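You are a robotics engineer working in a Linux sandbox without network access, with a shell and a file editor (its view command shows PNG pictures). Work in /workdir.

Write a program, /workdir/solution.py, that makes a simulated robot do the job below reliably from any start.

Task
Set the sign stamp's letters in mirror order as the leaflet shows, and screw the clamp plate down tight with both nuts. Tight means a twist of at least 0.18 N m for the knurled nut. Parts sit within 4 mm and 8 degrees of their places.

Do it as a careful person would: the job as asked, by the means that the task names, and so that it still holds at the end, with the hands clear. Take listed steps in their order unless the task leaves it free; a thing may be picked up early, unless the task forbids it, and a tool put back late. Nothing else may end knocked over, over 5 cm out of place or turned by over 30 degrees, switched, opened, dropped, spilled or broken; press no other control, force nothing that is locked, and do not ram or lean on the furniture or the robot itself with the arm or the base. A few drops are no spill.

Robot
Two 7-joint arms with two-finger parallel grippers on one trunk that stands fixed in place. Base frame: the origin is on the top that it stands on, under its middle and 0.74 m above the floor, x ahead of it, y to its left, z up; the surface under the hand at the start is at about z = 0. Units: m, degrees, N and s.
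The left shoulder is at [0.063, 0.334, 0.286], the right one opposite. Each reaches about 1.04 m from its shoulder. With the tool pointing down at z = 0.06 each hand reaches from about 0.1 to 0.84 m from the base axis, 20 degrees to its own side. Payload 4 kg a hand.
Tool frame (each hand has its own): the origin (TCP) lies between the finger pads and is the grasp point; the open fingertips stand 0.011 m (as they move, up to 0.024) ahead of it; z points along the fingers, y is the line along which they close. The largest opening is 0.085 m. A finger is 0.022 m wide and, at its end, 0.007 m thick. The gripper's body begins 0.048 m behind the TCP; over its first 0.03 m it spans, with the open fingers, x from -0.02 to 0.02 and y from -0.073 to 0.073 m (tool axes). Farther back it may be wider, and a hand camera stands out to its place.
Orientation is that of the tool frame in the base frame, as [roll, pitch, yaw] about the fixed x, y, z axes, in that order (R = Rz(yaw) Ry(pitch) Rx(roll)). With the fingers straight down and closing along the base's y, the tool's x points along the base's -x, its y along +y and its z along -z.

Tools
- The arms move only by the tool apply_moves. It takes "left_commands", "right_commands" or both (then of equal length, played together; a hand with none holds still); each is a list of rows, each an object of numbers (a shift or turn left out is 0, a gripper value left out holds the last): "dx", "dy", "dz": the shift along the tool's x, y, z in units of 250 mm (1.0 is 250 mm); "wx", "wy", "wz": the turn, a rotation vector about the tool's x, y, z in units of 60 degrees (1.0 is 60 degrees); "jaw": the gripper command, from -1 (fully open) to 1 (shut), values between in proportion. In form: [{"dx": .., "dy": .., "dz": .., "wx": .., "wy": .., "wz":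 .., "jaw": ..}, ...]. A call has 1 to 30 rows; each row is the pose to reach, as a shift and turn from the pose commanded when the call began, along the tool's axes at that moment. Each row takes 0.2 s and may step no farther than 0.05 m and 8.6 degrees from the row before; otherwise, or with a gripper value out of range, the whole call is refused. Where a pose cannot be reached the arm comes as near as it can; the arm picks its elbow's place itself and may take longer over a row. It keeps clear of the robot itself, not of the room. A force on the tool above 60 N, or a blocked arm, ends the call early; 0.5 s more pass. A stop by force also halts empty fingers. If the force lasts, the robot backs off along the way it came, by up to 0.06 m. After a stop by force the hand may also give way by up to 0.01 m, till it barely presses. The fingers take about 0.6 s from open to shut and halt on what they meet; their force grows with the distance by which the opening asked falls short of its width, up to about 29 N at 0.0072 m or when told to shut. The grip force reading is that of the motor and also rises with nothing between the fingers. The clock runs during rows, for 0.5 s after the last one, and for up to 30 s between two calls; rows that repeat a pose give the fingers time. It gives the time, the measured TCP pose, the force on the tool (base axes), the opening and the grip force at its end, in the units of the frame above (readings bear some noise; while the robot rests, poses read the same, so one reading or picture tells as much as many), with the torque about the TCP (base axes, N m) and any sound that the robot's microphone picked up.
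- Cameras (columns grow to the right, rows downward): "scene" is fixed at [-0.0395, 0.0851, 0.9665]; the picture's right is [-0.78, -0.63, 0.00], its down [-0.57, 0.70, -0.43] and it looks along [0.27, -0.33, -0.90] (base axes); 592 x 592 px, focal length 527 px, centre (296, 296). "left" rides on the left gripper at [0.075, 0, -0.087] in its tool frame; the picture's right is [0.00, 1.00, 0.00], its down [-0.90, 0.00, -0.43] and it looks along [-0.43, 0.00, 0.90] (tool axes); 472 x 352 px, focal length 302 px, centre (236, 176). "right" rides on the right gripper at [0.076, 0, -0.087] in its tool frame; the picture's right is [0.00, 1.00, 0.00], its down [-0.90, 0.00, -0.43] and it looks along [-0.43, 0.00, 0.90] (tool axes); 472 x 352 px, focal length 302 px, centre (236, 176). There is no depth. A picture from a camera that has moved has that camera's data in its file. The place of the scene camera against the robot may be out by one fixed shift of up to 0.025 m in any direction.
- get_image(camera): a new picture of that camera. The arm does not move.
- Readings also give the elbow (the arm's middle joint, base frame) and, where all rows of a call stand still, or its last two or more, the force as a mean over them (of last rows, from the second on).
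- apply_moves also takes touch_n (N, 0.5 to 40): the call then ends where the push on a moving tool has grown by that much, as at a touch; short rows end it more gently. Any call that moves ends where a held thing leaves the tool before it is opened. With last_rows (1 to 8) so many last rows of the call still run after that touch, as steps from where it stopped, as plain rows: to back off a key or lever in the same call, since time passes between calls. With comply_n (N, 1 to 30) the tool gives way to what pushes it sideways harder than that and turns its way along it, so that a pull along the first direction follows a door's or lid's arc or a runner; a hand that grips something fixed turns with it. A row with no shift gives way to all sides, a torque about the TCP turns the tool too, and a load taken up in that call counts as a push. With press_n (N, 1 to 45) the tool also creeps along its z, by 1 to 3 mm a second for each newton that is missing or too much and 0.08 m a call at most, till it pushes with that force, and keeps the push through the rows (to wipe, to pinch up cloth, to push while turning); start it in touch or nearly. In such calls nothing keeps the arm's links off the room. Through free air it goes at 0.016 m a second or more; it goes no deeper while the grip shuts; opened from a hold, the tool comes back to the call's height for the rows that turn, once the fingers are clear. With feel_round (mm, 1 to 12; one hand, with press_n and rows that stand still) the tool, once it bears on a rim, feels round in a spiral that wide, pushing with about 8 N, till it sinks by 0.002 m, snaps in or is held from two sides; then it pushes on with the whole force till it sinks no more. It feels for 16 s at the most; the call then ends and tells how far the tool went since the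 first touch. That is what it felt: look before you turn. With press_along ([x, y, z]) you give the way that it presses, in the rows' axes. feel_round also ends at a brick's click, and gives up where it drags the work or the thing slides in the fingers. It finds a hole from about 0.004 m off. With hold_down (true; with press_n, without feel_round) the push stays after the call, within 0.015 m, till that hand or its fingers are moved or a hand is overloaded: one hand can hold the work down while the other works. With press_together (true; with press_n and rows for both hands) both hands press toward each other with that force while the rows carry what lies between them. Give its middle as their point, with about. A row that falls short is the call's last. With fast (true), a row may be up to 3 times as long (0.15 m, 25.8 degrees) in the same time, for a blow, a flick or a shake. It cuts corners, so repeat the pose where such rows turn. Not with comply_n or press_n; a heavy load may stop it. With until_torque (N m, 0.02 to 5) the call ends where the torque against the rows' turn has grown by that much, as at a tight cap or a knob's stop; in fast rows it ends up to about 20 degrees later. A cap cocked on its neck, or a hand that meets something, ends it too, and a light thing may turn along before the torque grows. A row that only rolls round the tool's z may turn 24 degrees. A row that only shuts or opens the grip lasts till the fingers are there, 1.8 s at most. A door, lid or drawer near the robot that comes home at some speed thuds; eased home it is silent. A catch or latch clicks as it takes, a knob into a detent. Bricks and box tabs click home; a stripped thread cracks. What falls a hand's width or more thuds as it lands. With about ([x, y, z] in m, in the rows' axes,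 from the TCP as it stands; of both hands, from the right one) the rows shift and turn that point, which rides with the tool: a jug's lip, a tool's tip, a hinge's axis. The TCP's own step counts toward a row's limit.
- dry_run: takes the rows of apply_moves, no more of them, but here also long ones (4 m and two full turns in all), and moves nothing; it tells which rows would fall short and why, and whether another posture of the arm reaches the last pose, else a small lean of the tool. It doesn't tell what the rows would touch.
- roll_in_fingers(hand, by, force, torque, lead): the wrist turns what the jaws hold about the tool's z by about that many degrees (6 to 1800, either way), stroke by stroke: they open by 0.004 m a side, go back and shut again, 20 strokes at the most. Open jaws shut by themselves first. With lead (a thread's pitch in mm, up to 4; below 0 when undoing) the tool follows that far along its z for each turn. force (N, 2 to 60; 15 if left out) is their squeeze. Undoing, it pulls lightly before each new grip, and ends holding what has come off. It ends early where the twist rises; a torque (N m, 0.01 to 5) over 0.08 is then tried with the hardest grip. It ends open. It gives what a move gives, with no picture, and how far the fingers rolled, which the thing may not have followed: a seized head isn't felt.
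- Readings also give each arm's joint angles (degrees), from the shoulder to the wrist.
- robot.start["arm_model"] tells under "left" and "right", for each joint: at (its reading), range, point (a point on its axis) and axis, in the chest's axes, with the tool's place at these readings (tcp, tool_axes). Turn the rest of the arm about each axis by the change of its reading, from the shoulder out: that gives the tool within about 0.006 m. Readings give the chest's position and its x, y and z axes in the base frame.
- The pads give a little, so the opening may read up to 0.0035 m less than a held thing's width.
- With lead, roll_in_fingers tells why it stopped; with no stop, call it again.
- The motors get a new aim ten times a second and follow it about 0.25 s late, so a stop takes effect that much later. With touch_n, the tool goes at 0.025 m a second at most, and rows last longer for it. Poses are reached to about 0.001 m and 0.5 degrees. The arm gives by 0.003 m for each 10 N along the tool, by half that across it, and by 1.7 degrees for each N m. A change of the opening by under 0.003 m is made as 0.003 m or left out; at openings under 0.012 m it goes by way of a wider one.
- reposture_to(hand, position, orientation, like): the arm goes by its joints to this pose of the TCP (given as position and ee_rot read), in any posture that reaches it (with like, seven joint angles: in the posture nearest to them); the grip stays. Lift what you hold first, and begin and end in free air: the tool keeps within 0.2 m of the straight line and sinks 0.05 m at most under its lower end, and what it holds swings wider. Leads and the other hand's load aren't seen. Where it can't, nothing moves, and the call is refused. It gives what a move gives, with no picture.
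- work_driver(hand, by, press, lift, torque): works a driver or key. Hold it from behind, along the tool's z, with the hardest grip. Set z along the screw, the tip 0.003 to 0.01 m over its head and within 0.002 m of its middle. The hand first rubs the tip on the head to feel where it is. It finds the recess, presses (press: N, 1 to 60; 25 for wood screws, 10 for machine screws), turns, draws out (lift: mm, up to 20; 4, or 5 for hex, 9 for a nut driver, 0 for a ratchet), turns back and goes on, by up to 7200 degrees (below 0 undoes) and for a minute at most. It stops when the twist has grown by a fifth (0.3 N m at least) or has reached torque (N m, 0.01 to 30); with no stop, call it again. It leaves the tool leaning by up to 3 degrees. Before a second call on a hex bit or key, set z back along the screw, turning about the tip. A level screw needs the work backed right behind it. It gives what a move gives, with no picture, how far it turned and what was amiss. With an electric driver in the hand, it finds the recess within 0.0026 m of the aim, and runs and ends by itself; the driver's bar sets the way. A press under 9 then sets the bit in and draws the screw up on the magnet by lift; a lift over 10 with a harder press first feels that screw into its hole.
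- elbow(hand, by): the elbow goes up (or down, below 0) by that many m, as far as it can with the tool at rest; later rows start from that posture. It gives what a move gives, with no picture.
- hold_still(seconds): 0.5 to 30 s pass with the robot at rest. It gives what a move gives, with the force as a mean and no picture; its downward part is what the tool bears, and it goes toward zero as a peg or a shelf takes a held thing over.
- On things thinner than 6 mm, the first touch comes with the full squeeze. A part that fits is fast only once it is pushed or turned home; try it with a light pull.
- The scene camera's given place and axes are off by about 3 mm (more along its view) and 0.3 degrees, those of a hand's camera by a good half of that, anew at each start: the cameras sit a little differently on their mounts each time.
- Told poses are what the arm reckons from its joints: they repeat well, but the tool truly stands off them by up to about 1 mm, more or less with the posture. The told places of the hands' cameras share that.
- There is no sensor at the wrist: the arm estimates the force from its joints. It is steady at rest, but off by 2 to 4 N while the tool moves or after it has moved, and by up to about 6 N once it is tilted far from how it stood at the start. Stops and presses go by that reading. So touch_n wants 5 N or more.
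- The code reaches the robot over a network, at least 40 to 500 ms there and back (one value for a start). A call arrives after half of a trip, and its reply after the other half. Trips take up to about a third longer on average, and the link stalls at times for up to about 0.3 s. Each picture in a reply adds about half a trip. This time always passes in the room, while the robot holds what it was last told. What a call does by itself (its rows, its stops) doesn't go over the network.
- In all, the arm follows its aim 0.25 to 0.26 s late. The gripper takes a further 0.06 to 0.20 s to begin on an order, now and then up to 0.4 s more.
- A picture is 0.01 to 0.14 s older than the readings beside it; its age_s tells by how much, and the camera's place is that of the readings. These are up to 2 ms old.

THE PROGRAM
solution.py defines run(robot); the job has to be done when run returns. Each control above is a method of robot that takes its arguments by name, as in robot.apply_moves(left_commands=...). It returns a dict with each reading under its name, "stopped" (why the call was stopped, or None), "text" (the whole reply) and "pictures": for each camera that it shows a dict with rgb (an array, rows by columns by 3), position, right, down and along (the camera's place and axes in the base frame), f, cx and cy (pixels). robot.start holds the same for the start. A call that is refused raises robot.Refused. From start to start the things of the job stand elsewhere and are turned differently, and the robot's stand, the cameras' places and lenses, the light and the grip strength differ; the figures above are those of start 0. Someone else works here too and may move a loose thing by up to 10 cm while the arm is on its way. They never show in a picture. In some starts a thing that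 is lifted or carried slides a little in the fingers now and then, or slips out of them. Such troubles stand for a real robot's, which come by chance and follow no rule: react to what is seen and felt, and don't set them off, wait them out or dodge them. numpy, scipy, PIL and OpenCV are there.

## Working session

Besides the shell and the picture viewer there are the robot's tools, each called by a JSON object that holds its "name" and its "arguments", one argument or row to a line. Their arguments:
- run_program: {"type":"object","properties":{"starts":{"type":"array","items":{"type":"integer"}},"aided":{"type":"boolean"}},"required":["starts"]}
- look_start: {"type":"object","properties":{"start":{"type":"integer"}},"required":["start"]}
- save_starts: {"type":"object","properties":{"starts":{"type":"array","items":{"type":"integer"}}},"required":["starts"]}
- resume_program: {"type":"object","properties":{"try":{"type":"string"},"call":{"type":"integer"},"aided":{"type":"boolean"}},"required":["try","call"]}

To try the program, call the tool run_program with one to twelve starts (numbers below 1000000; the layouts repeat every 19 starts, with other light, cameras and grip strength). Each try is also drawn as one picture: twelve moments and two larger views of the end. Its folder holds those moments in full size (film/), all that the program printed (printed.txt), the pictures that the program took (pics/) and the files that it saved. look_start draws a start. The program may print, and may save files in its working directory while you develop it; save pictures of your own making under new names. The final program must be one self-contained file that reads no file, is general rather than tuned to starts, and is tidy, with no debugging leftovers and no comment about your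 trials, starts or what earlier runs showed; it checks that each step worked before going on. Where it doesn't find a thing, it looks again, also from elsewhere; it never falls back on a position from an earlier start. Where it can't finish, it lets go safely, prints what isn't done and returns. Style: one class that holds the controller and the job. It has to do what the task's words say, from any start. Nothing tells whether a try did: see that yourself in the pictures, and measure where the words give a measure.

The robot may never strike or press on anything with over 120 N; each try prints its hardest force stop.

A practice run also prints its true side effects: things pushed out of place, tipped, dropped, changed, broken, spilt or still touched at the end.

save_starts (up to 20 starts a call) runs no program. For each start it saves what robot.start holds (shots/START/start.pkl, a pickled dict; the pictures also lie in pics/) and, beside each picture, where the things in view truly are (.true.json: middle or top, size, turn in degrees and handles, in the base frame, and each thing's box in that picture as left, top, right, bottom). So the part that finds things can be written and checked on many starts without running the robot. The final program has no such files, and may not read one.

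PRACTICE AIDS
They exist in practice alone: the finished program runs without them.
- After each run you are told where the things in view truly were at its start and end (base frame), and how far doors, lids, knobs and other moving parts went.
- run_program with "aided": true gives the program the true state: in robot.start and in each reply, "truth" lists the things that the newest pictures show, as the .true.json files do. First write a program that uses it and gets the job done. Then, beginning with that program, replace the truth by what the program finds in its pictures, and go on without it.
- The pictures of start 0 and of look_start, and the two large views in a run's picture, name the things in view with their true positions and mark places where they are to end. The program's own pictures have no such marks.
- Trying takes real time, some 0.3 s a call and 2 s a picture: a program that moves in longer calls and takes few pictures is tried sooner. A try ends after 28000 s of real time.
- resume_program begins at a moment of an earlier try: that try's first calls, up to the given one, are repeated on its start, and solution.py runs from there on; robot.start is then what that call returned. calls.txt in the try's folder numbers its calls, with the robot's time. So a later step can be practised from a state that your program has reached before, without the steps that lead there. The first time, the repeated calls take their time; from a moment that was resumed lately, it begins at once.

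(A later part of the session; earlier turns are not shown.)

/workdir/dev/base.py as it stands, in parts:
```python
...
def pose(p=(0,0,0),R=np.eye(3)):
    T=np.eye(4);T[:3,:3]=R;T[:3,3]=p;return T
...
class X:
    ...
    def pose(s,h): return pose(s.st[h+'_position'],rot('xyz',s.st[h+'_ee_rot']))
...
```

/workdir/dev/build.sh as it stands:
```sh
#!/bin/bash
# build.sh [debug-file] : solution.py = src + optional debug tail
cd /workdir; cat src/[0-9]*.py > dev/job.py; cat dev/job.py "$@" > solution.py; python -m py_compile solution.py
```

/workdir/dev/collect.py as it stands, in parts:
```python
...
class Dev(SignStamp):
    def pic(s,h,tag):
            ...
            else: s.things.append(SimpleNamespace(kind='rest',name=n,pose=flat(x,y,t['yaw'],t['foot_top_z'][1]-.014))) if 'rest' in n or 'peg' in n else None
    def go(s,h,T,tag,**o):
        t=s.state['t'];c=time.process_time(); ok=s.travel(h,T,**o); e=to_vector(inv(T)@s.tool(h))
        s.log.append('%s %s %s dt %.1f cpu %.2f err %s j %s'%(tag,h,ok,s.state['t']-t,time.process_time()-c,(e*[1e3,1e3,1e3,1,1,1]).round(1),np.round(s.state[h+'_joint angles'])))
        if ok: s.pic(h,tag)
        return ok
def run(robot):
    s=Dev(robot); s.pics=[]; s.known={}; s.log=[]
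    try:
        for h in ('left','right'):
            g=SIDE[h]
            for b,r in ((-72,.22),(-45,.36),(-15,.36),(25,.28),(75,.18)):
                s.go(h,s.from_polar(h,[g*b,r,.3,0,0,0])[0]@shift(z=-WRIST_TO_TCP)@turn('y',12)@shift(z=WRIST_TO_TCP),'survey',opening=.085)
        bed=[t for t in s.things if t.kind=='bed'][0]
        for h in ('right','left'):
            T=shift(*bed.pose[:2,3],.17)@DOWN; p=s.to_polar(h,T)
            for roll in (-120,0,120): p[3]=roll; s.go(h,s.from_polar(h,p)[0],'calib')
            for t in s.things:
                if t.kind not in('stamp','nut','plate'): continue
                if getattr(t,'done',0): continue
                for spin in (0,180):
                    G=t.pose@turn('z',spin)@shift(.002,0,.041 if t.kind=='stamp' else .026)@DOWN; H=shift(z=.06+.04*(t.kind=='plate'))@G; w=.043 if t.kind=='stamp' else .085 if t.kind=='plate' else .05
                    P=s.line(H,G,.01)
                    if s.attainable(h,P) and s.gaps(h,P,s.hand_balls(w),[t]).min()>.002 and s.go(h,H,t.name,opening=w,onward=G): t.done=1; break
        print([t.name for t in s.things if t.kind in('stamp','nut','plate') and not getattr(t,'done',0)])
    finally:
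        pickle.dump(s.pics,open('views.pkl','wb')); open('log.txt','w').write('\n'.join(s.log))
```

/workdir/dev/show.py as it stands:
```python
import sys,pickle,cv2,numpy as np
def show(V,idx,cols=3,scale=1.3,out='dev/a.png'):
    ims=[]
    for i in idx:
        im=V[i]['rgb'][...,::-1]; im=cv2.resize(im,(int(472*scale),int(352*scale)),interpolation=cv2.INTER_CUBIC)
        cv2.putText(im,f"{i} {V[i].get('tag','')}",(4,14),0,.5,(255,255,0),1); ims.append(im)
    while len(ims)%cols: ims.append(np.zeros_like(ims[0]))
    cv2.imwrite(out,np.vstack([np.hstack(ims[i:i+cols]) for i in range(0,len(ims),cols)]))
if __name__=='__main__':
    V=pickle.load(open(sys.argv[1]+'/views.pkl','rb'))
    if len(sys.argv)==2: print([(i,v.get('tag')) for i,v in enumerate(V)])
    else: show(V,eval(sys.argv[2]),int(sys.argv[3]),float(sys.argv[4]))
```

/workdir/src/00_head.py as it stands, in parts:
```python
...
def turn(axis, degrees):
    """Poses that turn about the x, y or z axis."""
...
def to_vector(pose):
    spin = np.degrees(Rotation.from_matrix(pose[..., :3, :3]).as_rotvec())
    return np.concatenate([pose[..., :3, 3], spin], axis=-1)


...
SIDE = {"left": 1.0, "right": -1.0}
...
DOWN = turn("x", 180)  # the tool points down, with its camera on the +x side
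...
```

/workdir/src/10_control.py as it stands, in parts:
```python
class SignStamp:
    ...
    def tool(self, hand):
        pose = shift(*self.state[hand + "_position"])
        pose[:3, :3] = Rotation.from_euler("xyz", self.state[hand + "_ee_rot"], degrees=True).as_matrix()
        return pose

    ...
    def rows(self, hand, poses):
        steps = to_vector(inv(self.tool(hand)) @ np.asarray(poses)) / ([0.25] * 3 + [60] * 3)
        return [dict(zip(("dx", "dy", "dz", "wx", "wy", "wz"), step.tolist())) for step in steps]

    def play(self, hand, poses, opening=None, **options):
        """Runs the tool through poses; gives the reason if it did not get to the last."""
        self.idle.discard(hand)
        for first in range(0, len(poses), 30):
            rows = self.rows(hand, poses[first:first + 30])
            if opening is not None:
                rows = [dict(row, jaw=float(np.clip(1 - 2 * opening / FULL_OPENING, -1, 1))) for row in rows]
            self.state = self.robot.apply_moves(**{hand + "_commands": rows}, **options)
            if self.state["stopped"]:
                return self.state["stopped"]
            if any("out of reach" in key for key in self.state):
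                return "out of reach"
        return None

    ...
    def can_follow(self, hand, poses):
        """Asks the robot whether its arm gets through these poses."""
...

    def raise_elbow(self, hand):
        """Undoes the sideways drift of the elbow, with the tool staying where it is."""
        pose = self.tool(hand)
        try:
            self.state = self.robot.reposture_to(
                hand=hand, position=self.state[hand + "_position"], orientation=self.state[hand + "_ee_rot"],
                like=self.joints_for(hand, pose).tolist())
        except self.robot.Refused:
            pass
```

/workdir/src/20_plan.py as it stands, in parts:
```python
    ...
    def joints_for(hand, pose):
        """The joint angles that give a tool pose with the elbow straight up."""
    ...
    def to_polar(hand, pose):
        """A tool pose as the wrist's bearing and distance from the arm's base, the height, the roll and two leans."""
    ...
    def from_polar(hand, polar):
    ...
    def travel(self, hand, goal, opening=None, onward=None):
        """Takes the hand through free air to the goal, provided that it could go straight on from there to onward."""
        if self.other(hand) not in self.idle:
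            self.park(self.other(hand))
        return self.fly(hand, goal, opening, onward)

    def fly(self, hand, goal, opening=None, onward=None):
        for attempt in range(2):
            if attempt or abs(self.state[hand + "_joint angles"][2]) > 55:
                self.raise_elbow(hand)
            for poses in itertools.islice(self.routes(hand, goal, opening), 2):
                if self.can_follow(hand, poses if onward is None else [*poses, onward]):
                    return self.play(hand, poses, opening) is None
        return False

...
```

View /workdir/dev/a.png

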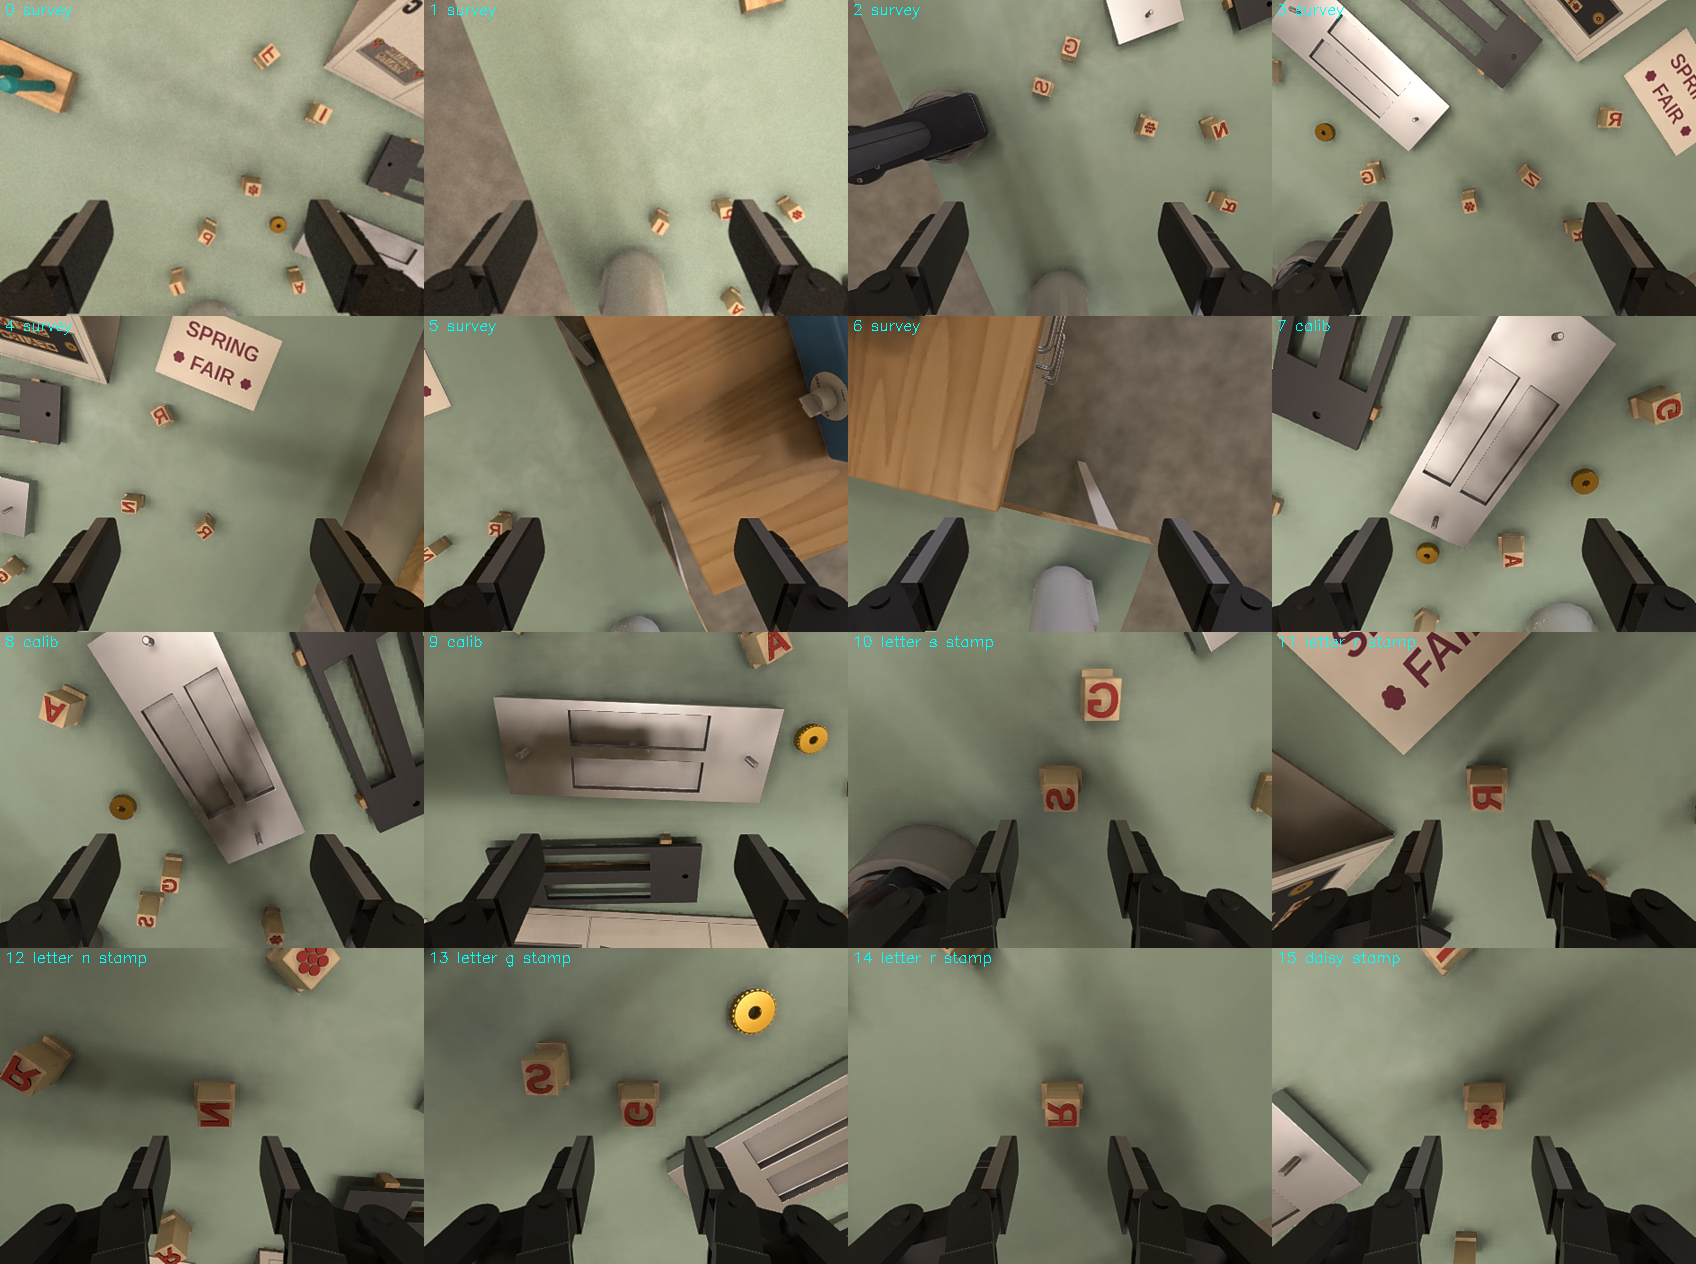

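```bash
cd /workdir; python - <<'E'
s=open('dev/collect.py').read()
s=s.replace("    def go(s,h,T","""    def can_follow(s,h,poses):
        ok=super().can_follow(h,poses)
        if not ok:
            picks=np.unique(np.linspace(0,len(poses)-1,30).round().astype(int))
            try: r={k:v for k,v in s.robot.dry_run(**{h+'_commands':s.rows(h,np.asarray(poses)[picks])}).items() if 'short' in k}
            except Exception as e: r=e
            s.log.append('  DRY n=%d %s -> %s %s'%(len(poses),s.to_polar(h,s.tool(h)).round(2),s.to_polar(h,poses[-1]).round(2),str(r)[-330:]))
        return ok
    def go(s,h,T""").replace("s.pics=[];","s.pics=[]; np.set_printoptions(suppress=True,linewidth=200);")
open('dev/collect.py','w').write(s)
s=open('src/20_plan.py').read()
s=s.replace("return self.play(hand, poses, opening) is None","return self.play(hand, [*poses, goal], opening) is None")
open('src/20_plan.py','w').write(s)
E
dev/build.sh dev/collect.py
```

```text
(no output)
```

{"name": "run_program", "arguments": {
  "starts": [20],
  "aided": true
}}

```text
start 20: the program ran to its end; ended at 192 s after 152 calls; force stops 0; side effects: none; picture: runs/013_start20/film.png
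truly, at the start (base frame, m): type bed middle [0.301, 0.153, 0.018], turned -88.0 degrees; letter s stamp middle [0.144, 0.01, 0.019], turned 55.0 degrees; letter p stamp middle [0.225, 0.414, 0.019], turned -96.0 degrees; letter r stamp middle [0.498, -0.137, 0.019], turned -48.0 degrees; letter i stamp middle [0.459, 0.349, 0.019], turned -88.0 degrees; letter n stamp middle [0.36, -0.121, 0.019], turned -171.0 degrees; letter g stamp middle [0.196, 0.046, 0.019], turned -34.0 degrees; daisy stamp middle [0.323, 0.385, 0.019], turned -161.0 degrees; letter f stamp middle [0.496, 0.45, 0.019], turned 66.0 degrees; letter a stamp middle [0.206, 0.244, 0.019], turned 127.0 degrees; letter r stamp middle [0.352, -0.237, 0.019], turned -123.0 degrees; daisy stamp middle [0.268, -0.088, 0.019], turned -32.0 degrees; clamp plate middle [0.449, 0.117, 0.017], turned -85.0 degrees; knurled nut middle [0.279, 0.313, 0.005], turned -111.0 degrees; knurled nut middle [0.189, 0.138, 0.005], turned -32.0 degrees; leaflet middle [0.615, 0.16, 0.133], turned -90.0 degrees
truly, at the end (base frame, m): type bed middle [0.301, 0.153, 0.018], turned -88.0 degrees; letter s stamp middle [0.144, 0.01, 0.019], turned 55.0 degrees; letter p stamp middle [0.225, 0.414, 0.019], turned -96.0 degrees; letter r stamp middle [0.498, -0.137, 0.019], turned -48.0 degrees; letter i stamp middle [0.459, 0.349, 0.019], turned -88.0 degrees; letter n stamp middle [0.36, -0.121, 0.019], turned -171.0 degrees; letter g stamp middle [0.196, 0.046, 0.019], turned -34.0 degrees; daisy stamp middle [0.323, 0.385, 0.019], turned -161.0 degrees; letter f stamp middle [0.496, 0.45, 0.019], turned 66.0 degrees; letter a stamp middle [0.206, 0.244, 0.019], turned 127.0 degrees; letter r stamp middle [0.352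, -0.237, 0.019], turned -123.0 degrees; daisy stamp middle [0.268, -0.088, 0.019], turned -32.0 degrees; clamp plate middle [0.449, 0.117, 0.017], turned -85.0 degrees; knurled nut middle [0.279, 0.313, 0.005], turned -111.0 degrees; knurled nut middle [0.189, 0.138, 0.005], turned -32.0 degrees; yarn peg middle [0.336, 0.702, 0.056], turned 0.0 degrees
['letter p stamp', 'letter a stamp', 'letter i stamp']
```

```bash
cd /workdir; d=$(ls -d runs/* | tail -1); cut -c1-400 $d/log.txt | head -36
```

```text
  DRY n=32 [  8.22   0.43   0.29 171.78   0.03   0.2 ] -> [-72.     0.22   0.31  -0.    -0.   -12.  ] {'left hand would fall short': 'row 22, 23, 24, 25, 26, 27, 28, 29, 30 (row 22: joint 6, 7 at its end (1 is at the shoulder); short by 0.007 m and 153.0 degrees; another posture of the arm reaches the last pose)'}
  DRY n=34 [  8.22   0.43   0.29 171.78   0.03   0.2 ] -> [-72.     0.22   0.31  -0.    -0.   -12.  ] {'left hand would fall short': 'row 21, 22, 23, 24, 25, 26, 27, 28, 29, 30 (row 21: joint 6, 7 at its end (1 is at the shoulder); short by 0.007 m and 155.0 degrees; another posture of the arm reaches the last pose)'}
  DRY n=32 [  8.19   0.44   0.29 171.81   0.04   0.3 ] -> [-72.     0.22   0.31  -0.    -0.   -12.  ] {'left hand would fall short': 'row 22, 23, 24, 25, 26, 27, 28, 29, 30 (row 22: joint 6, 7 at its end (1 is at the shoulder); short by 0.007 m and 154.0 degrees; another posture of the arm reaches the last pose)'}
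  DRY n=34 [  8.19   0.44   0.29 171.81   0.04   0.3 ] -> [-72.     0.22   0.31  -0.    -0.   -12.  ] {'left hand would fall short': 'row 22, 23, 24, 25, 26, 27, 28, 29, 30 (row 22: joint 6, 7 at its end (1 is at the shoulder); short by 0.007 m and 152.0 degrees; another posture of the arm reaches the last pose)'}
survey left False dt 11.8 cpu 0.05 err [-210.6 -427.3  -22.8  -11.6   -8.   107.5] j [  -7.   18.    2.   88.   -0.   74. -171.]
  DRY n=29 [  8.19   0.44   0.29 171.81   0.04   0.3 ] -> [-45.     0.36   0.31  -0.    -0.   -12.  ] {'left hand would fall short': 'row 24, 25, 26, 27, 28, 29 (row 24: joint 6, 7 at its end (1 is at the shoulder); short by 0.006 m and 152.0 degrees; another posture of the arm reaches the last pose)'}
  DRY n=31 [  8.19   0.44   0.29 171.81   0.04   0.3 ] -> [-45.     0.36   0.31  -0.    -0.   -12.  ] {'left hand would fall short': 'row 23, 24, 25, 26, 27, 28, 29, 30 (row 23: joint 6, 7 at its end (1 is at the shoulder); short by 0.006 m and 155.0 degrees; another posture of the arm reaches the last pose)'}
  DRY n=29 [  8.19   0.44   0.29 171.81   0.04   0.3 ] -> [-45.     0.36   0.31  -0.    -0.   -12.  ] {'left hand would fall short': 'row 24, 25, 26, 27, 28, 29 (row 24: joint 6, 7 at its end (1 is at the shoulder); short by 0.007 m and 152.0 degrees; another posture of the arm reaches the last pose)'}
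  DRY n=31 [  8.19   0.44   0.29 171.81   0.04   0.3 ] -> [-45.     0.36   0.31  -0.    -0.   -12.  ] {'left hand would fall short': 'row 24, 25, 26, 27, 28, 29, 30 (row 24: joint 6, 7 at its end (1 is at the shoulder); short by 0.008 m and 161.0 degrees; another posture of the arm reaches the last pose)'}
survey left False dt 4.4 cpu 0.04 err [-165.6 -347.3  -13.3  -14.5   -5.7  134.3] j [  -7.   18.    2.   88.   -0.   74. -171.]
  DRY n=25 [  8.19   0.44   0.29 171.81   0.04   0.3 ] -> [-15.     0.36   0.31  -0.    -0.   -12.  ] {'left hand would fall short': 'row 24, 25 (row 24: joint 6, 7 at its end (1 is at the shoulder); short by 0.003 m and 128.0 degrees; another posture of the arm reaches the last pose)'}
  DRY n=27 [  8.19   0.44   0.29 171.81   0.04   0.3 ] -> [-15.     0.36   0.31  -0.    -0.   -12.  ] {'left hand would fall short': 'row 24, 25, 26, 27 (row 24: joint 6, 7 at its end (1 is at the shoulder); short by 0.003 m and 129.0 degrees; another posture of the arm reaches the last pose)'}
  DRY n=25 [  8.2    0.44   0.29 171.8    0.04   0.3 ] -> [-15.     0.36   0.31  -0.    -0.   -12.  ] {'left hand would fall short': 'row 24, 25 (row 24: joint 6, 7 at its end (1 is at the shoulder); short by 0.003 m and 128.0 degrees; another posture of the arm reaches the last pose)'}
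  DRY n=25 [  8.2    0.44   0.29 171.8    0.04   0.3 ] -> [-15.     0.36   0.31  -0.    -0.   -12.  ] {'left hand would fall short': 'row 23, 24, 25 (row 23: joint 6, 7 at its end (1 is at the shoulder); short by 0.003 m and 134.0 degrees; another posture of the arm reaches the last pose)'}
survey left False dt 4.5 cpu 0.04 err [ -29.8 -171.    15.6  -17.7   -2.2  164.1] j [  -7.   18.    2.   88.   -0.   74. -171.]
survey left True dt 7.2 cpu 0.01 err [ 0.2  0.1 -0.3 -0.3  0.  -0.1] j [-30.  -2.  -4. 110.  -1.  60.   1.]
survey left True dt 3.9 cpu 0.01 err [-0.2 -0.2 -0.5  0.3  0.2 -0. ] j [-55. -18.  13. 122.   6.  64.  -9.]
survey right True dt 7.8 cpu 0.02 err [-0.1  0.   0.4 -0.4  0.1 -0.1] j [ 24. -14. -36. 117. -12.  63.  16.]
survey right True dt 3.2 cpu 0.01 err [-0.   0.6  0.8  0.1 -0.1 -0.1] j [ 17.  11. -33.  98.   7.  61.  -7.]
survey right True dt 3.4 cpu 0.01 err [-1.2  0.  -0.3 -0.  -0.   0. ] j [ -1.   9. -19.  99.   4.  61.  -4.]
survey right True dt 3.6 cpu 0.01 err [-1.  -0.3 -0.3  0.2 -0.1  0.3] j [-24.  -3.   2. 111.  -0.  60.   0.]
survey right True dt 3.7 cpu 0.01 err [ 0.8  0.  -0.4  0.   0.2 -0. ] j [-45. -20.  20. 122.  10.  64. -14.]
calib right True dt 10.7 cpu 0.01 err [-0.7  0.3  0.2 -0.  -0.1 -0.1] j [  54.   39.  -16.   78.   11.   64. -128.]
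calib right True dt 5.1 cpu 0.01 err [-0.3 -0.3 -0.4 -0.3 -0.1  0.1] j [ 40.  46. -47.  77.  34.  71. -25.]
calib right True dt 5.5 cpu 0.01 err [ 0.  -0.3  0.5  0.   0.2 -0. ] j [ 32.  57. -71.  77.  53.  82.  83.]
letter s stamp right True dt 9.7 cpu 0.02 err [ 0.1  0.5  0.1 -0.1 -0.   0.1] j [ 98.  26.  29. 122. -20.  37.   0.]
letter r stamp right True dt 4.7 cpu 0.01 err [-0.1  0.4 -0.3  0.  -0.   0. ] j [ 55.  45.  53.  98. -41.  58. -36.]
  DRY n=31 [ 23.55   0.48   0.1  -71.55   0.     0.  ] -> [ 35.     0.36   0.04 154.     0.    -0.  ] {'right hand would fall short': 'row 22 (row 22: joint 6, 7 at its end (1 is at the shoulder); short by 0.001 m and 7.0 degrees; another posture of the arm reaches the last pose)'}
letter n stamp right True dt 10.7 cpu 0.03 err [ 0.4 -0.   0.5  0.  -0.2  0. ] j [ 31.  26.  -5. 119.   4.  35. 150.]
  DRY n=29 [ 35.1    0.36   0.1  153.9   -0.09  -0.18] -> [  69.84    0.4     0.04 -103.84    0.      0.  ] {'right hand would fall short': 'row 23, 24, 25, 26, 27, 28, 29 (row 23: joint 6, 7 at its end (1 is at the shoulder); short by 0.001 m and 51.0 degrees; another posture of the arm reaches the last pose)'}
  DRY n=34 [ 35.1    0.36   0.1  153.9   -0.09  -0.18] -> [  69.84    0.4     0.04 -103.84    0.      0.  ] {'right hand would fall short': 'row 22, 23, 24, 25, 26, 27, 28, 29, 30 (row 22: joint 6, 7 at its end (1 is at the shoulder); short by 0.002 m and 49.0 degrees; another posture of the arm reaches the last pose)'}
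  DRY n=29 [ 35.12   0.36   0.1  153.98  -0.09  -0.18] -> [  69.84    0.4     0.04 -103.84    0.      0.  ] {'right hand would fall short': 'row 23, 24, 25, 26, 27, 28, 29 (row 23: joint 6, 7 at its end (1 is at the shoulder); short by 0.001 m and 51.0 degrees; another posture of the arm reaches the last pose)'}
  DRY n=30 [ 35.12   0.36   0.1  153.98  -0.09  -0.18] -> [  69.84    0.4     0.04 -103.84    0.      0.  ] {'right hand would fall short': 'row 24, 25, 26, 27, 28, 29, 30 (row 24: joint 6, 7 at its end (1 is at the shoulder); short by 0.001 m and 46.0 degrees; another posture of the arm reaches the last pose)'}
letter g stamp right False dt 3.5 cpu 0.06 err [225.5  48.3   0.6   0.2  -0.1 136.9] j [ 32.  26.  -4. 119.   3.  35. 151.]
letter g stamp right True dt 4.5 cpu 0.01 err [-0.1  0.3  0.7  0.1 -0.  -0. ] j [ 76.  29.   8. 112.  -6.  39.  82.]
  DRY n=26 [70.35  0.4   0.1  75.65  0.02  0.1 ] -> [  75.58    0.59    0.04 -128.58    0.      0.  ] {'right hand would fall short': 'row 23, 24, 25, 26 (row 23: joint 7 at its end (1 is at the shoulder); short by 0.001 m and 27.0 degrees; another posture of the arm reaches the last pose)'}
```

```bash
cd /workdir; python - <<'E'
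s=open('src/10_control.py').read()
old=s[s.index("        steps = to_vector(inv(self.tool(hand))"):s.index("    def play(")]
new='''        """Tool poses as the robot's rows, with turns that run on smoothly past half a circle."""
        steps = to_vector(inv(self.tool(hand)) @ np.asarray(poses))
        for before, spin in zip(steps[:, 3:], steps[1:, 3:]):
            other_way = spin * (1 - 360 / max(norm(spin), 1e-6))
            if norm(other_way - before) < norm(spin - before):
                spin[:] = other_way
        steps /= [0.25] * 3 + [60] * 3
        return [dict(zip(("dx", "dy", "dz", "wx", "wy", "wz"), step.tolist())) for step in steps]

'''
s=s.replace(old,new)
old=s[s.index("    def raise_elbow("):]
new='''    def reposture(self, hand, pose):
        """Goes by the joints to a pose where the tool stands already, with the elbow straight up."""
        orientation = Rotation.from_matrix(pose[:3, :3]).as_euler("xyz", degrees=True)
        try:
            self.state = self.robot.reposture_to(hand=hand, position=pose[:3, 3].tolist(), orientation=orientation.tolist(),
                                                 like=self.joints_for(hand, pose).tolist())
        except self.robot.Refused:
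            return False
        return not self.state["stopped"]
'''
s=s.replace(old,new); open('src/10_control.py','w').write(s)
s=open('src/20_plan.py').read()
s=s.replace("self.raise_elbow(hand)","self.reposture(hand, self.tool(hand))"); open('src/20_plan.py','w').write(s)
s=open('dev/collect.py').read()
s=s.replace("""            for roll in (-120,0,120): p[3]=roll; s.go(h,s.from_polar(h,p)[0],'calib')""",
"""            sg=np.sign(s.to_polar(h,s.tool(h))[3]); p[3]=110*sg; p[1]=max(p[1],.25); s.travel(h,s.from_polar(h,p)[0],.085)
            for roll in (110,0,-110): p[3]=roll*sg; s.reposture(h,s.from_polar(h,p)[0]); s.pic(h,'calib')""")
s=s.replace("        for h in ('left','right'):\n            g=SIDE[h]","        for h in ('left','right'): s.pic(h,'start')\n        for h in ('left','right'):\n            g=SIDE[h]")
s=s.replace("for spin in (0,180):","for spin in sorted((0,180),key=lambda a:abs(s.to_polar(h,t.pose@turn('z',a)@DOWN)[3])):").replace("str(r)[-330:]","str(r)[-150:]")
open('dev/collect.py','w').write(s)
E
dev/build.sh dev/collect.py
```

```text
(no output)
```

{"name": "run_program", "arguments": {
  "starts": [2,5,8,9,12,17],
  "aided": true
}}

```text
start 2: the program ran to its end; ended at 142 s after 100 calls; force stops 0; side effects: none; picture: runs/014_start2/film.png
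truly, at the start (base frame, m): type bed middle [0.298, 0.048, 0.018], turned -89.0 degrees; letter s stamp middle [0.356, -0.243, 0.019], turned 25.0 degrees; letter p stamp middle [0.173, 0.16, 0.019], turned -26.0 degrees; letter r stamp middle [0.121, -0.164, 0.019], turned -121.0 degrees; letter i stamp middle [0.321, 0.266, 0.019], turned -94.0 degrees; letter n stamp middle [0.308, -0.17, 0.019], turned 1.0 degrees; letter g stamp middle [0.107, 0.094, 0.019], turned -10.0 degrees; daisy stamp middle [0.453, 0.34, 0.019], turned -163.0 degrees; letter f stamp middle [0.485, 0.274, 0.019], turned 137.0 degrees; letter a stamp middle [0.411, 0.247, 0.019], turned -85.0 degrees; letter i stamp middle [0.195, 0.227, 0.019], turned 50.0 degrees; letter r stamp middle [0.433, -0.177, 0.019], turned 160.0 degrees; daisy stamp middle [0.185, -0.108, 0.019], turned 22.0 degrees; clamp plate middle [0.418, 0.028, 0.017], turned -92.0 degrees; knurled nut middle [0.3, 0.451, 0.005], turned 6.0 degrees; knurled nut middle [0.2, -0.31, 0.005], turned -98.0 degrees
truly, at the end (base frame, m): type bed middle [0.298, 0.048, 0.018], turned -89.0 degrees; letter s stamp middle [0.356, -0.243, 0.019], turned 25.0 degrees; letter r stamp middle [0.121, -0.164, 0.019], turned -121.0 degrees; letter i stamp middle [0.321, 0.266, 0.019], turned -94.0 degrees; letter n stamp middle [0.308, -0.17, 0.019], turned 1.0 degrees; daisy stamp middle [0.453, 0.34, 0.019], turned -163.0 degrees; letter f stamp middle [0.485, 0.274, 0.019], turned 137.0 degrees; letter a stamp middle [0.411, 0.247, 0.019], turned -85.0 degrees; letter r stamp middle [0.433, -0.177, 0.019], turned 160.0 degrees; clamp plate middle [0.418, 0.028, 0.017], turned -92.0 degrees; knurled nut middle [0.3, 0.451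, 0.005], turned 6.0 degrees; knurled nut middle [0.2, -0.31, 0.005], turned -98.0 degrees; printed fair sign middle [0.596, -0.29, 0.001], turned -96.0 degrees; plate rest middle [0.418, 0.028, 0.007], turned -92.0 degrees
[]

start 5: the program ran to its end; ended at 110 s after 95 calls; force stops 4, the hardest at 85 N; side effects: sign leaflet is still touched; picture: runs/014_start5/film.png
truly, at the start (base frame, m): type bed middle [0.31, 0.154, 0.018], turned -135.0 degrees; letter s stamp middle [0.171, 0.293, 0.019], turned -76.0 degrees; letter p stamp middle [0.46, 0.448, 0.019], turned -21.0 degrees; letter r stamp middle [0.232, -0.031, 0.019], turned 77.0 degrees; letter i stamp middle [0.488, 0.399, 0.019], turned 172.0 degrees; letter n stamp middle [0.026, 0.134, 0.019], turned 59.0 degrees; letter g stamp middle [0.248, 0.38, 0.019], turned -127.0 degrees; daisy stamp middle [0.389, 0.333, 0.019], turned 62.0 degrees; letter f stamp middle [0.404, 0.399, 0.019], turned 159.0 degrees; letter a stamp middle [0.561, 0.186, 0.019], turned 2.0 degrees; letter i stamp middle [0.402, 0.524, 0.019], turned 170.0 degrees; letter r stamp middle [0.1, -0.086, 0.019], turned -59.0 degrees; daisy stamp middle [0.083, 0.073, 0.019], turned 158.0 degrees; clamp plate middle [0.422, 0.102, 0.017], turned -131.0 degrees; knurled nut middle [0.506, 0.279, 0.005], turned 47.0 degrees; knurled nut middle [0.123, 0.218, 0.005], turned 44.0 degrees
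truly, at the end (base frame, m): type bed middle [0.31, 0.154, 0.018], turned -135.0 degrees; letter s stamp middle [0.171, 0.293, 0.019], turned -76.0 degrees; letter r stamp middle [0.232, -0.031, 0.019], turned 77.0 degrees; letter i stamp middle [0.488, 0.399, 0.019], turned 172.0 degrees; letter n stamp middle [0.026, 0.134, 0.019], turned 59.0 degrees; daisy stamp middle [0.389, 0.333, 0.019], turned 62.0 degrees; letter a stamp middle [0.561, 0.186, 0.019], turned 2.0 degrees; letter i stamp middle [0.402, 0.524, 0.019], turned 170.0 degrees; letter r stamp middle [0.1, -0.086, 0.019], turned -59.0 degrees; daisy stamp middle [0.083, 0.073, 0.019], turned 158.0 degrees; clamp plate middle [0.422, 0.102, 0.017], turned -131.0 degrees; knurled nut middle [0.506, 0.279, 0.005], turned 47.0 degrees; knurled nut middle [0.123, 0.218, 0.005], turned 44.0 degrees; leaflet middle [0.533, -0.138, 0.144], turned -135.0 degrees; plate rest middle [0.422, 0.102, 0.007], turned -131.0 degrees; printed fair sign middle [0.287, -0.273, 0.001], turned -141.0 degrees
['letter s stamp', 'letter g stamp', 'daisy stamp', 'knurled nut']

start 8: the program ran to its end; ended at 139 s after 94 calls; force stops 0; side effects: none; picture: runs/014_start8/film.png
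truly, at the start (base frame, m): type bed middle [0.22, 0.061, 0.018], turned 102.0 degrees; letter s stamp middle [0.261, -0.119, 0.019], turned -104.0 degrees; letter r stamp middle [0.122, -0.126, 0.019], turned 112.0 degrees; letter i stamp middle [0.322, 0.403, 0.019], turned -88.0 degrees; letter n stamp middle [0.328, -0.125, 0.019], turned -81.0 degrees; letter g stamp middle [0.152, -0.181, 0.019], turned 74.0 degrees; daisy stamp middle [0.065, 0.418, 0.019], turned 150.0 degrees; letter f stamp middle [0.246, 0.4, 0.019], turned 86.0 degrees; letter a stamp middle [0.327, 0.331, 0.019], turned -165.0 degrees; letter i stamp middle [0.276, 0.348, 0.019], turned -33.0 degrees; letter r stamp middle [0.338, -0.064, 0.019], turned 12.0 degrees; daisy stamp middle [0.328, -0.247, 0.019], turned 35.0 degrees; clamp plate middle [0.371, 0.11, 0.017], turned -90.0 degrees; knurled nut middle [0.403, -0.031, 0.005], turned 40.0 degrees; knurled nut middle [0.302, -0.18, 0.005], turned 175.0 degrees; leaflet middle [0.563, 0.14, 0.133], turned -92.0 degrees
truly, at the end (base frame, m): type bed middle [0.22, 0.061, 0.018], turned 102.0 degrees; letter s stamp middle [0.261, -0.119, 0.019], turned -104.0 degrees; letter p stamp middle [0.179, 0.251, 0.019], turned 155.0 degrees; letter r stamp middle [0.122, -0.126, 0.019], turned 112.0 degrees; letter i stamp middle [0.322, 0.403, 0.019], turned -88.0 degrees; letter n stamp middle [0.328, -0.125, 0.019], turned -81.0 degrees; letter g stamp middle [0.152, -0.181, 0.019], turned 74.0 degrees; daisy stamp middle [0.065, 0.418, 0.019], turned 150.0 degrees; letter f stamp middle [0.246, 0.4, 0.019], turned 86.0 degrees; letter a stamp middle [0.327, 0.331, 0.019], turned -165.0 degrees; letter i stamp middle [0.276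, 0.348, 0.019], turned -33.0 degrees; letter r stamp middle [0.338, -0.064, 0.019], turned 12.0 degrees; daisy stamp middle [0.328, -0.247, 0.019], turned 35.0 degrees; clamp plate middle [0.371, 0.11, 0.017], turned -90.0 degrees; knurled nut middle [0.403, -0.031, 0.005], turned 40.0 degrees; knurled nut middle [0.302, -0.18, 0.005], turned 175.0 degrees
['daisy stamp', 'letter f stamp', 'knurled nut']

start 9: the program ran to its end; ended at 137 s after 100 calls; force stops 0; side effects: none; picture: runs/014_start9/film.png
truly, at the start (base frame, m): type bed middle [0.173, 0.143, 0.018], turned -157.0 degrees; letter s stamp middle [0.277, -0.234, 0.019], turned -11.0 degrees; letter p stamp middle [0.356, 0.353, 0.019], turned 124.0 degrees; letter r stamp middle [0.326, -0.285, 0.019], turned 54.0 degrees; letter i stamp middle [0.339, 0.29, 0.019], turned 175.0 degrees; letter n stamp middle [0.258, -0.163, 0.019], turned -121.0 degrees; letter g stamp middle [0.203, -0.053, 0.019], turned 122.0 degrees; daisy stamp middle [0.203, 0.274, 0.019], turned -142.0 degrees; letter f stamp middle [0.23, 0.354, 0.019], turned 104.0 degrees; letter a stamp middle [0.399, 0.471, 0.019], turned -158.0 degrees; letter i stamp middle [0.44, 0.335, 0.019], turned -66.0 degrees; letter r stamp middle [0.052, -0.087, 0.019], turned -142.0 degrees; daisy stamp middle [0.301, -0.012, 0.019], turned -72.0 degrees; clamp plate middle [0.389, 0.062, 0.017], turned -89.0 degrees; knurled nut middle [0.354, 0.241, 0.005], turned -33.0 degrees; knurled nut middle [0.31, -0.095, 0.005], turned 70.0 degrees
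truly, at the end (base frame, m): type bed middle [0.173, 0.143, 0.018], turned -157.0 degrees; letter s stamp middle [0.277, -0.234, 0.019], turned -11.0 degrees; letter p stamp middle [0.356, 0.353, 0.019], turned 124.0 degrees; letter r stamp middle [0.326, -0.285, 0.019], turned 54.0 degrees; letter i stamp middle [0.339, 0.29, 0.019], turned 175.0 degrees; letter n stamp middle [0.258, -0.163, 0.019], turned -121.0 degrees; letter g stamp middle [0.203, -0.053, 0.019], turned 122.0 degrees; letter f stamp middle [0.23, 0.354, 0.019], turned 104.0 degrees; letter a stamp middle [0.399, 0.471, 0.019], turned -158.0 degrees; letter i stamp middle [0.44, 0.335, 0.019], turned -66.0 degrees; letter r stamp middle [0.052, -0.087, 0.019], turned -142.0 degrees; daisy stamp middle [0.301, -0.012, 0.019], turned -72.0 degrees; clamp plate middle [0.389, 0.062, 0.017], turned -89.0 degrees; knurled nut middle [0.354, 0.241, 0.005], turned -33.0 degrees; knurled nut middle [0.31, -0.095, 0.005], turned 70.0 degrees; leaflet middle [0.572, 0.09, 0.133], turned -90.0 degrees
[]

start 12: the program ran to its end; ended at 139 s after 95 calls; force stops 0; side effects: none; picture: runs/014_start12/film.png
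truly, at the start (base frame, m): type bed middle [0.289, 0.197, 0.018], turned -86.0 degrees; letter s stamp middle [0.465, -0.154, 0.019], turned -130.0 degrees; letter p stamp middle [0.381, 0.522, 0.019], turned -61.0 degrees; letter r stamp middle [0.431, -0.055, 0.019], turned -168.0 degrees; letter i stamp middle [0.131, 0.22, 0.019], turned -177.0 degrees; letter n stamp middle [0.086, -0.195, 0.019], turned 54.0 degrees; letter g stamp middle [0.18, 0.012, 0.019], turned 31.0 degrees; daisy stamp middle [0.315, 0.533, 0.019], turned -169.0 degrees; letter f stamp middle [0.125, 0.529, 0.019], turned -101.0 degrees; letter a stamp middle [0.208, 0.462, 0.019], turned -42.0 degrees; letter i stamp middle [0.412, 0.367, 0.019], turned -154.0 degrees; letter r stamp middle [0.243, -0.013, 0.019], turned 118.0 degrees; daisy stamp middle [0.158, -0.1, 0.019], turned 101.0 degrees; clamp plate middle [0.421, 0.125, 0.017], turned -84.0 degrees; knurled nut middle [0.463, 0.359, 0.005], turned 130.0 degrees; knurled nut middle [0.193, 0.109, 0.005], turned -111.0 degrees
truly, at the end (base frame, m): type bed middle [0.289, 0.197, 0.018], turned -86.0 degrees; letter s stamp middle [0.465, -0.154, 0.019], turned -130.0 degrees; letter p stamp middle [0.381, 0.522, 0.019], turned -61.0 degrees; letter r stamp middle [0.431, -0.055, 0.019], turned -168.0 degrees; letter i stamp middle [0.131, 0.22, 0.019], turned -177.0 degrees; letter n stamp middle [0.086, -0.195, 0.019], turned 54.0 degrees; letter g stamp middle [0.18, 0.012, 0.019], turned 31.0 degrees; daisy stamp middle [0.315, 0.533, 0.019], turned -169.0 degrees; letter f stamp middle [0.125, 0.529, 0.019], turned -101.0 degrees; letter a stamp middle [0.208, 0.462, 0.019], turned -42.0 degrees; letter i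 stamp middle [0.412, 0.367, 0.019], turned -154.0 degrees; letter r stamp middle [0.243, -0.013, 0.019], turned 118.0 degrees; daisy stamp middle [0.158, -0.1, 0.019], turned 101.0 degrees; clamp plate middle [0.421, 0.125, 0.017], turned -84.0 degrees; knurled nut middle [0.463, 0.359, 0.005], turned 130.0 degrees; knurled nut middle [0.193, 0.109, 0.005], turned -111.0 degrees
['letter f stamp', 'letter a stamp']

start 17: the program ran to its end; ended at 155 s after 97 calls; force stops 0; side effects: none; picture: runs/014_start17/film.png
truly, at the start (base frame, m): type bed middle [0.29, 0.017, 0.018], turned -93.0 degrees; letter s stamp middle [0.107, -0.079, 0.019], turned -58.0 degrees; letter p stamp middle [0.4, 0.196, 0.019], turned 120.0 degrees; letter r stamp middle [0.363, -0.279, 0.019], turned -147.0 degrees; letter i stamp middle [0.265, 0.19, 0.019], turned -29.0 degrees; letter n stamp middle [0.197, 0.021, 0.019], turned 86.0 degrees; letter g stamp middle [0.257, -0.229, 0.019], turned -28.0 degrees; daisy stamp middle [0.137, 0.041, 0.019], turned 115.0 degrees; letter f stamp middle [0.399, 0.288, 0.019], turned 13.0 degrees; letter a stamp middle [0.491, 0.07, 0.019], turned 171.0 degrees; letter i stamp middle [0.395, -0.171, 0.019], turned -51.0 degrees; letter r stamp middle [0.115, -0.196, 0.019], turned 45.0 degrees; daisy stamp middle [0.369, -0.372, 0.019], turned 123.0 degrees; clamp plate middle [0.415, 0.002, 0.017], turned -92.0 degrees; knurled nut middle [0.448, 0.266, 0.005], turned -143.0 degrees; knurled nut middle [0.205, -0.492, 0.005], turned 73.0 degrees
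truly, at the end (base frame, m): type bed middle [0.29, 0.017, 0.018], turned -93.0 degrees; letter s stamp middle [0.107, -0.079, 0.019], turned -58.0 degrees; letter p stamp middle [0.4, 0.196, 0.019], turned 120.0 degrees; letter r stamp middle [0.363, -0.279, 0.019], turned -147.0 degrees; letter i stamp middle [0.265, 0.19, 0.019], turned -29.0 degrees; letter n stamp middle [0.197, 0.021, 0.019], turned 86.0 degrees; letter g stamp middle [0.257, -0.229, 0.019], turned -28.0 degrees; daisy stamp middle [0.137, 0.041, 0.019], turned 115.0 degrees; letter f stamp middle [0.399, 0.288, 0.019], turned 13.0 degrees; letter a stamp middle [0.491, 0.07, 0.019], turned 171.0 degrees; letter i stamp middle [0.395, -0.171, 0.019], turned -51.0 degrees; letter r stamp middle [0.115, -0.196, 0.019], turned 45.0 degrees; daisy stamp middle [0.369, -0.372, 0.019], turned 123.0 degrees; clamp plate middle [0.415, 0.002, 0.017], turned -92.0 degrees; knurled nut middle [0.448, 0.266, 0.005], turned -143.0 degrees; knurled nut middle [0.205, -0.492, 0.005], turned 73.0 degrees
['knurled nut']
```

```bash
cd /workdir; grep -h -E "DRY|False" $(ls -d runs/* | tail -6 | sed 's/$/\/log.txt/') | cut -c1-260 | head -20
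```

```text
survey right False dt 1.5 cpu 0.01 err [ -26.  -232.   -10.4    6.     3.1  -27.8] j [ 16.   2.   2. 106.   4.  58. -12.]
survey right False dt 1.3 cpu 0.01 err [-198.6 -373.6  -44.    16.1    4.8  -73.6] j [ 15.  -0.   2. 109.   7.  57. -16.]
letter a stamp right False dt 1.8 cpu 0.11 err [ 114.8 -439.3    0.4   -0.2   -0.2   96.3] j [ 38.  23.   1. 124.  -0.  33.  62.]
letter i stamp right False dt 0.9 cpu 0.11 err [-302.2 -367.3    0.6   -0.1   -0.2   48.3] j [ 38.  23.   1. 124.  -0.  33.  62.]
```

```bash
cd /workdir; head -16 runs/014_start5/log.txt | cut -c1-200; python - <<'E'
import pickle
for s in (5,17):
  V=pickle.load(open(f'runs/014_start{s}/views.pkl','rb')); seen=set()
  for i,v in enumerate(V):
    for t in v['truth']:
        if not any(k in t['name'] for k in('stamp','nut','bed','plate')):
            k=(t['name'],tuple(t['centre']),tuple(t['size']),t['yaw'],t['tilt'])
            if k not in seen: seen.add(k); print(s,i,k)
E
python dev/show.py runs/014_start5 "range(12)" 4 0.8
```

```text
survey left True dt 13.7 cpu 0.03 err [ 0.3 -0.4 -0.2  0.   0.3 -0.2] j [ 38. -12. -26. 117.  -8.  62.  11.]
survey left True dt 2.3 cpu 0.01 err [ 0.3 -0.4  0.  -0.4 -0.2 -0. ] j [ 28.   9. -19.  98.   3.  61.  -3.]
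survey left True dt 2.1 cpu 0.01 err [-1.4 -0.8 -0.9  0.3  0.1 -0. ] j [11.  8. -5. 99.  1. 61. -1.]
survey left True dt 2.6 cpu 0.01 err [-0.9  0.9  0.6 -0.1  0.2  0. ] j [-11.  -3.  14. 111.   1.  60.  -1.]
survey left True dt 2.5 cpu 0.01 err [-0.7  0.1 -0.3  0.3 -0.2 -0.3] j [-34. -21.  26. 122.  14.  66. -20.]
survey right True dt 5.0 cpu 0.02 err [-0.4 -0.8 -0.3 -0.   0.1  0. ] j [ 46. -12. -20. 117.  -6.  62.   8.]
survey right True dt 2.2 cpu 0.01 err [ 0.4  0.1  0.3  0.2 -0.  -0.1] j [ 35.   9. -11.  99.   2.  61.  -2.]
survey right True dt 2.3 cpu 0.01 err [-0.5 -3.2 -0.8 -0.4  0.  -0.2] j [17.  8.  2. 99.  0. 61. -0.]
survey right False dt 1.5 cpu 0.01 err [ -26.  -232.   -10.4    6.     3.1  -27.8] j [ 16.   2.   2. 106.   4.  58. -12.]
survey right False dt 1.3 cpu 0.01 err [-198.6 -373.6  -44.    16.1    4.8  -73.6] j [ 15.  -0.   2. 109.   7.  57. -16.]
letter r stamp right True dt 3.4 cpu 0.01 err [-0.3 -1.1 -0.5  0.2  0.   0.2] j [ 76.  24.  21. 122. -15.  36.  32.]
letter n stamp right True dt 2.4 cpu 0.01 err [-0.3 -0.1  1.6 -0.4 -0.2 -0.1] j [111.  37.  26. 100. -20.  48. -17.]
letter r stamp right True dt 3.2 cpu 0.02 err [-0.7  0.4  0.3 -0.1  0.2  0.1] j [ 91.  15.  13. 139.  -8.  26.  49.]
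clamp plate right True dt 3.0 cpu 0.01 err [ 0.4 -0.3  1.4  0.2 -0.2 -0.2] j [ 67.  46.  33.  75. -25.  67.  17.]
letter p stamp left True dt 4.1 cpu 0.01 err [-1.1 -0.   0.9 -0.3 -0.4  0.2] j [  5.  33.  31. 109. -23.  44.  60.]
letter i stamp left True dt 1.4 cpu 0.01 err [ 0.7  0.1  0.1  0.1 -0.  -0.2] j [ 14.  35.  34. 106. -26.  46.  41.]
```

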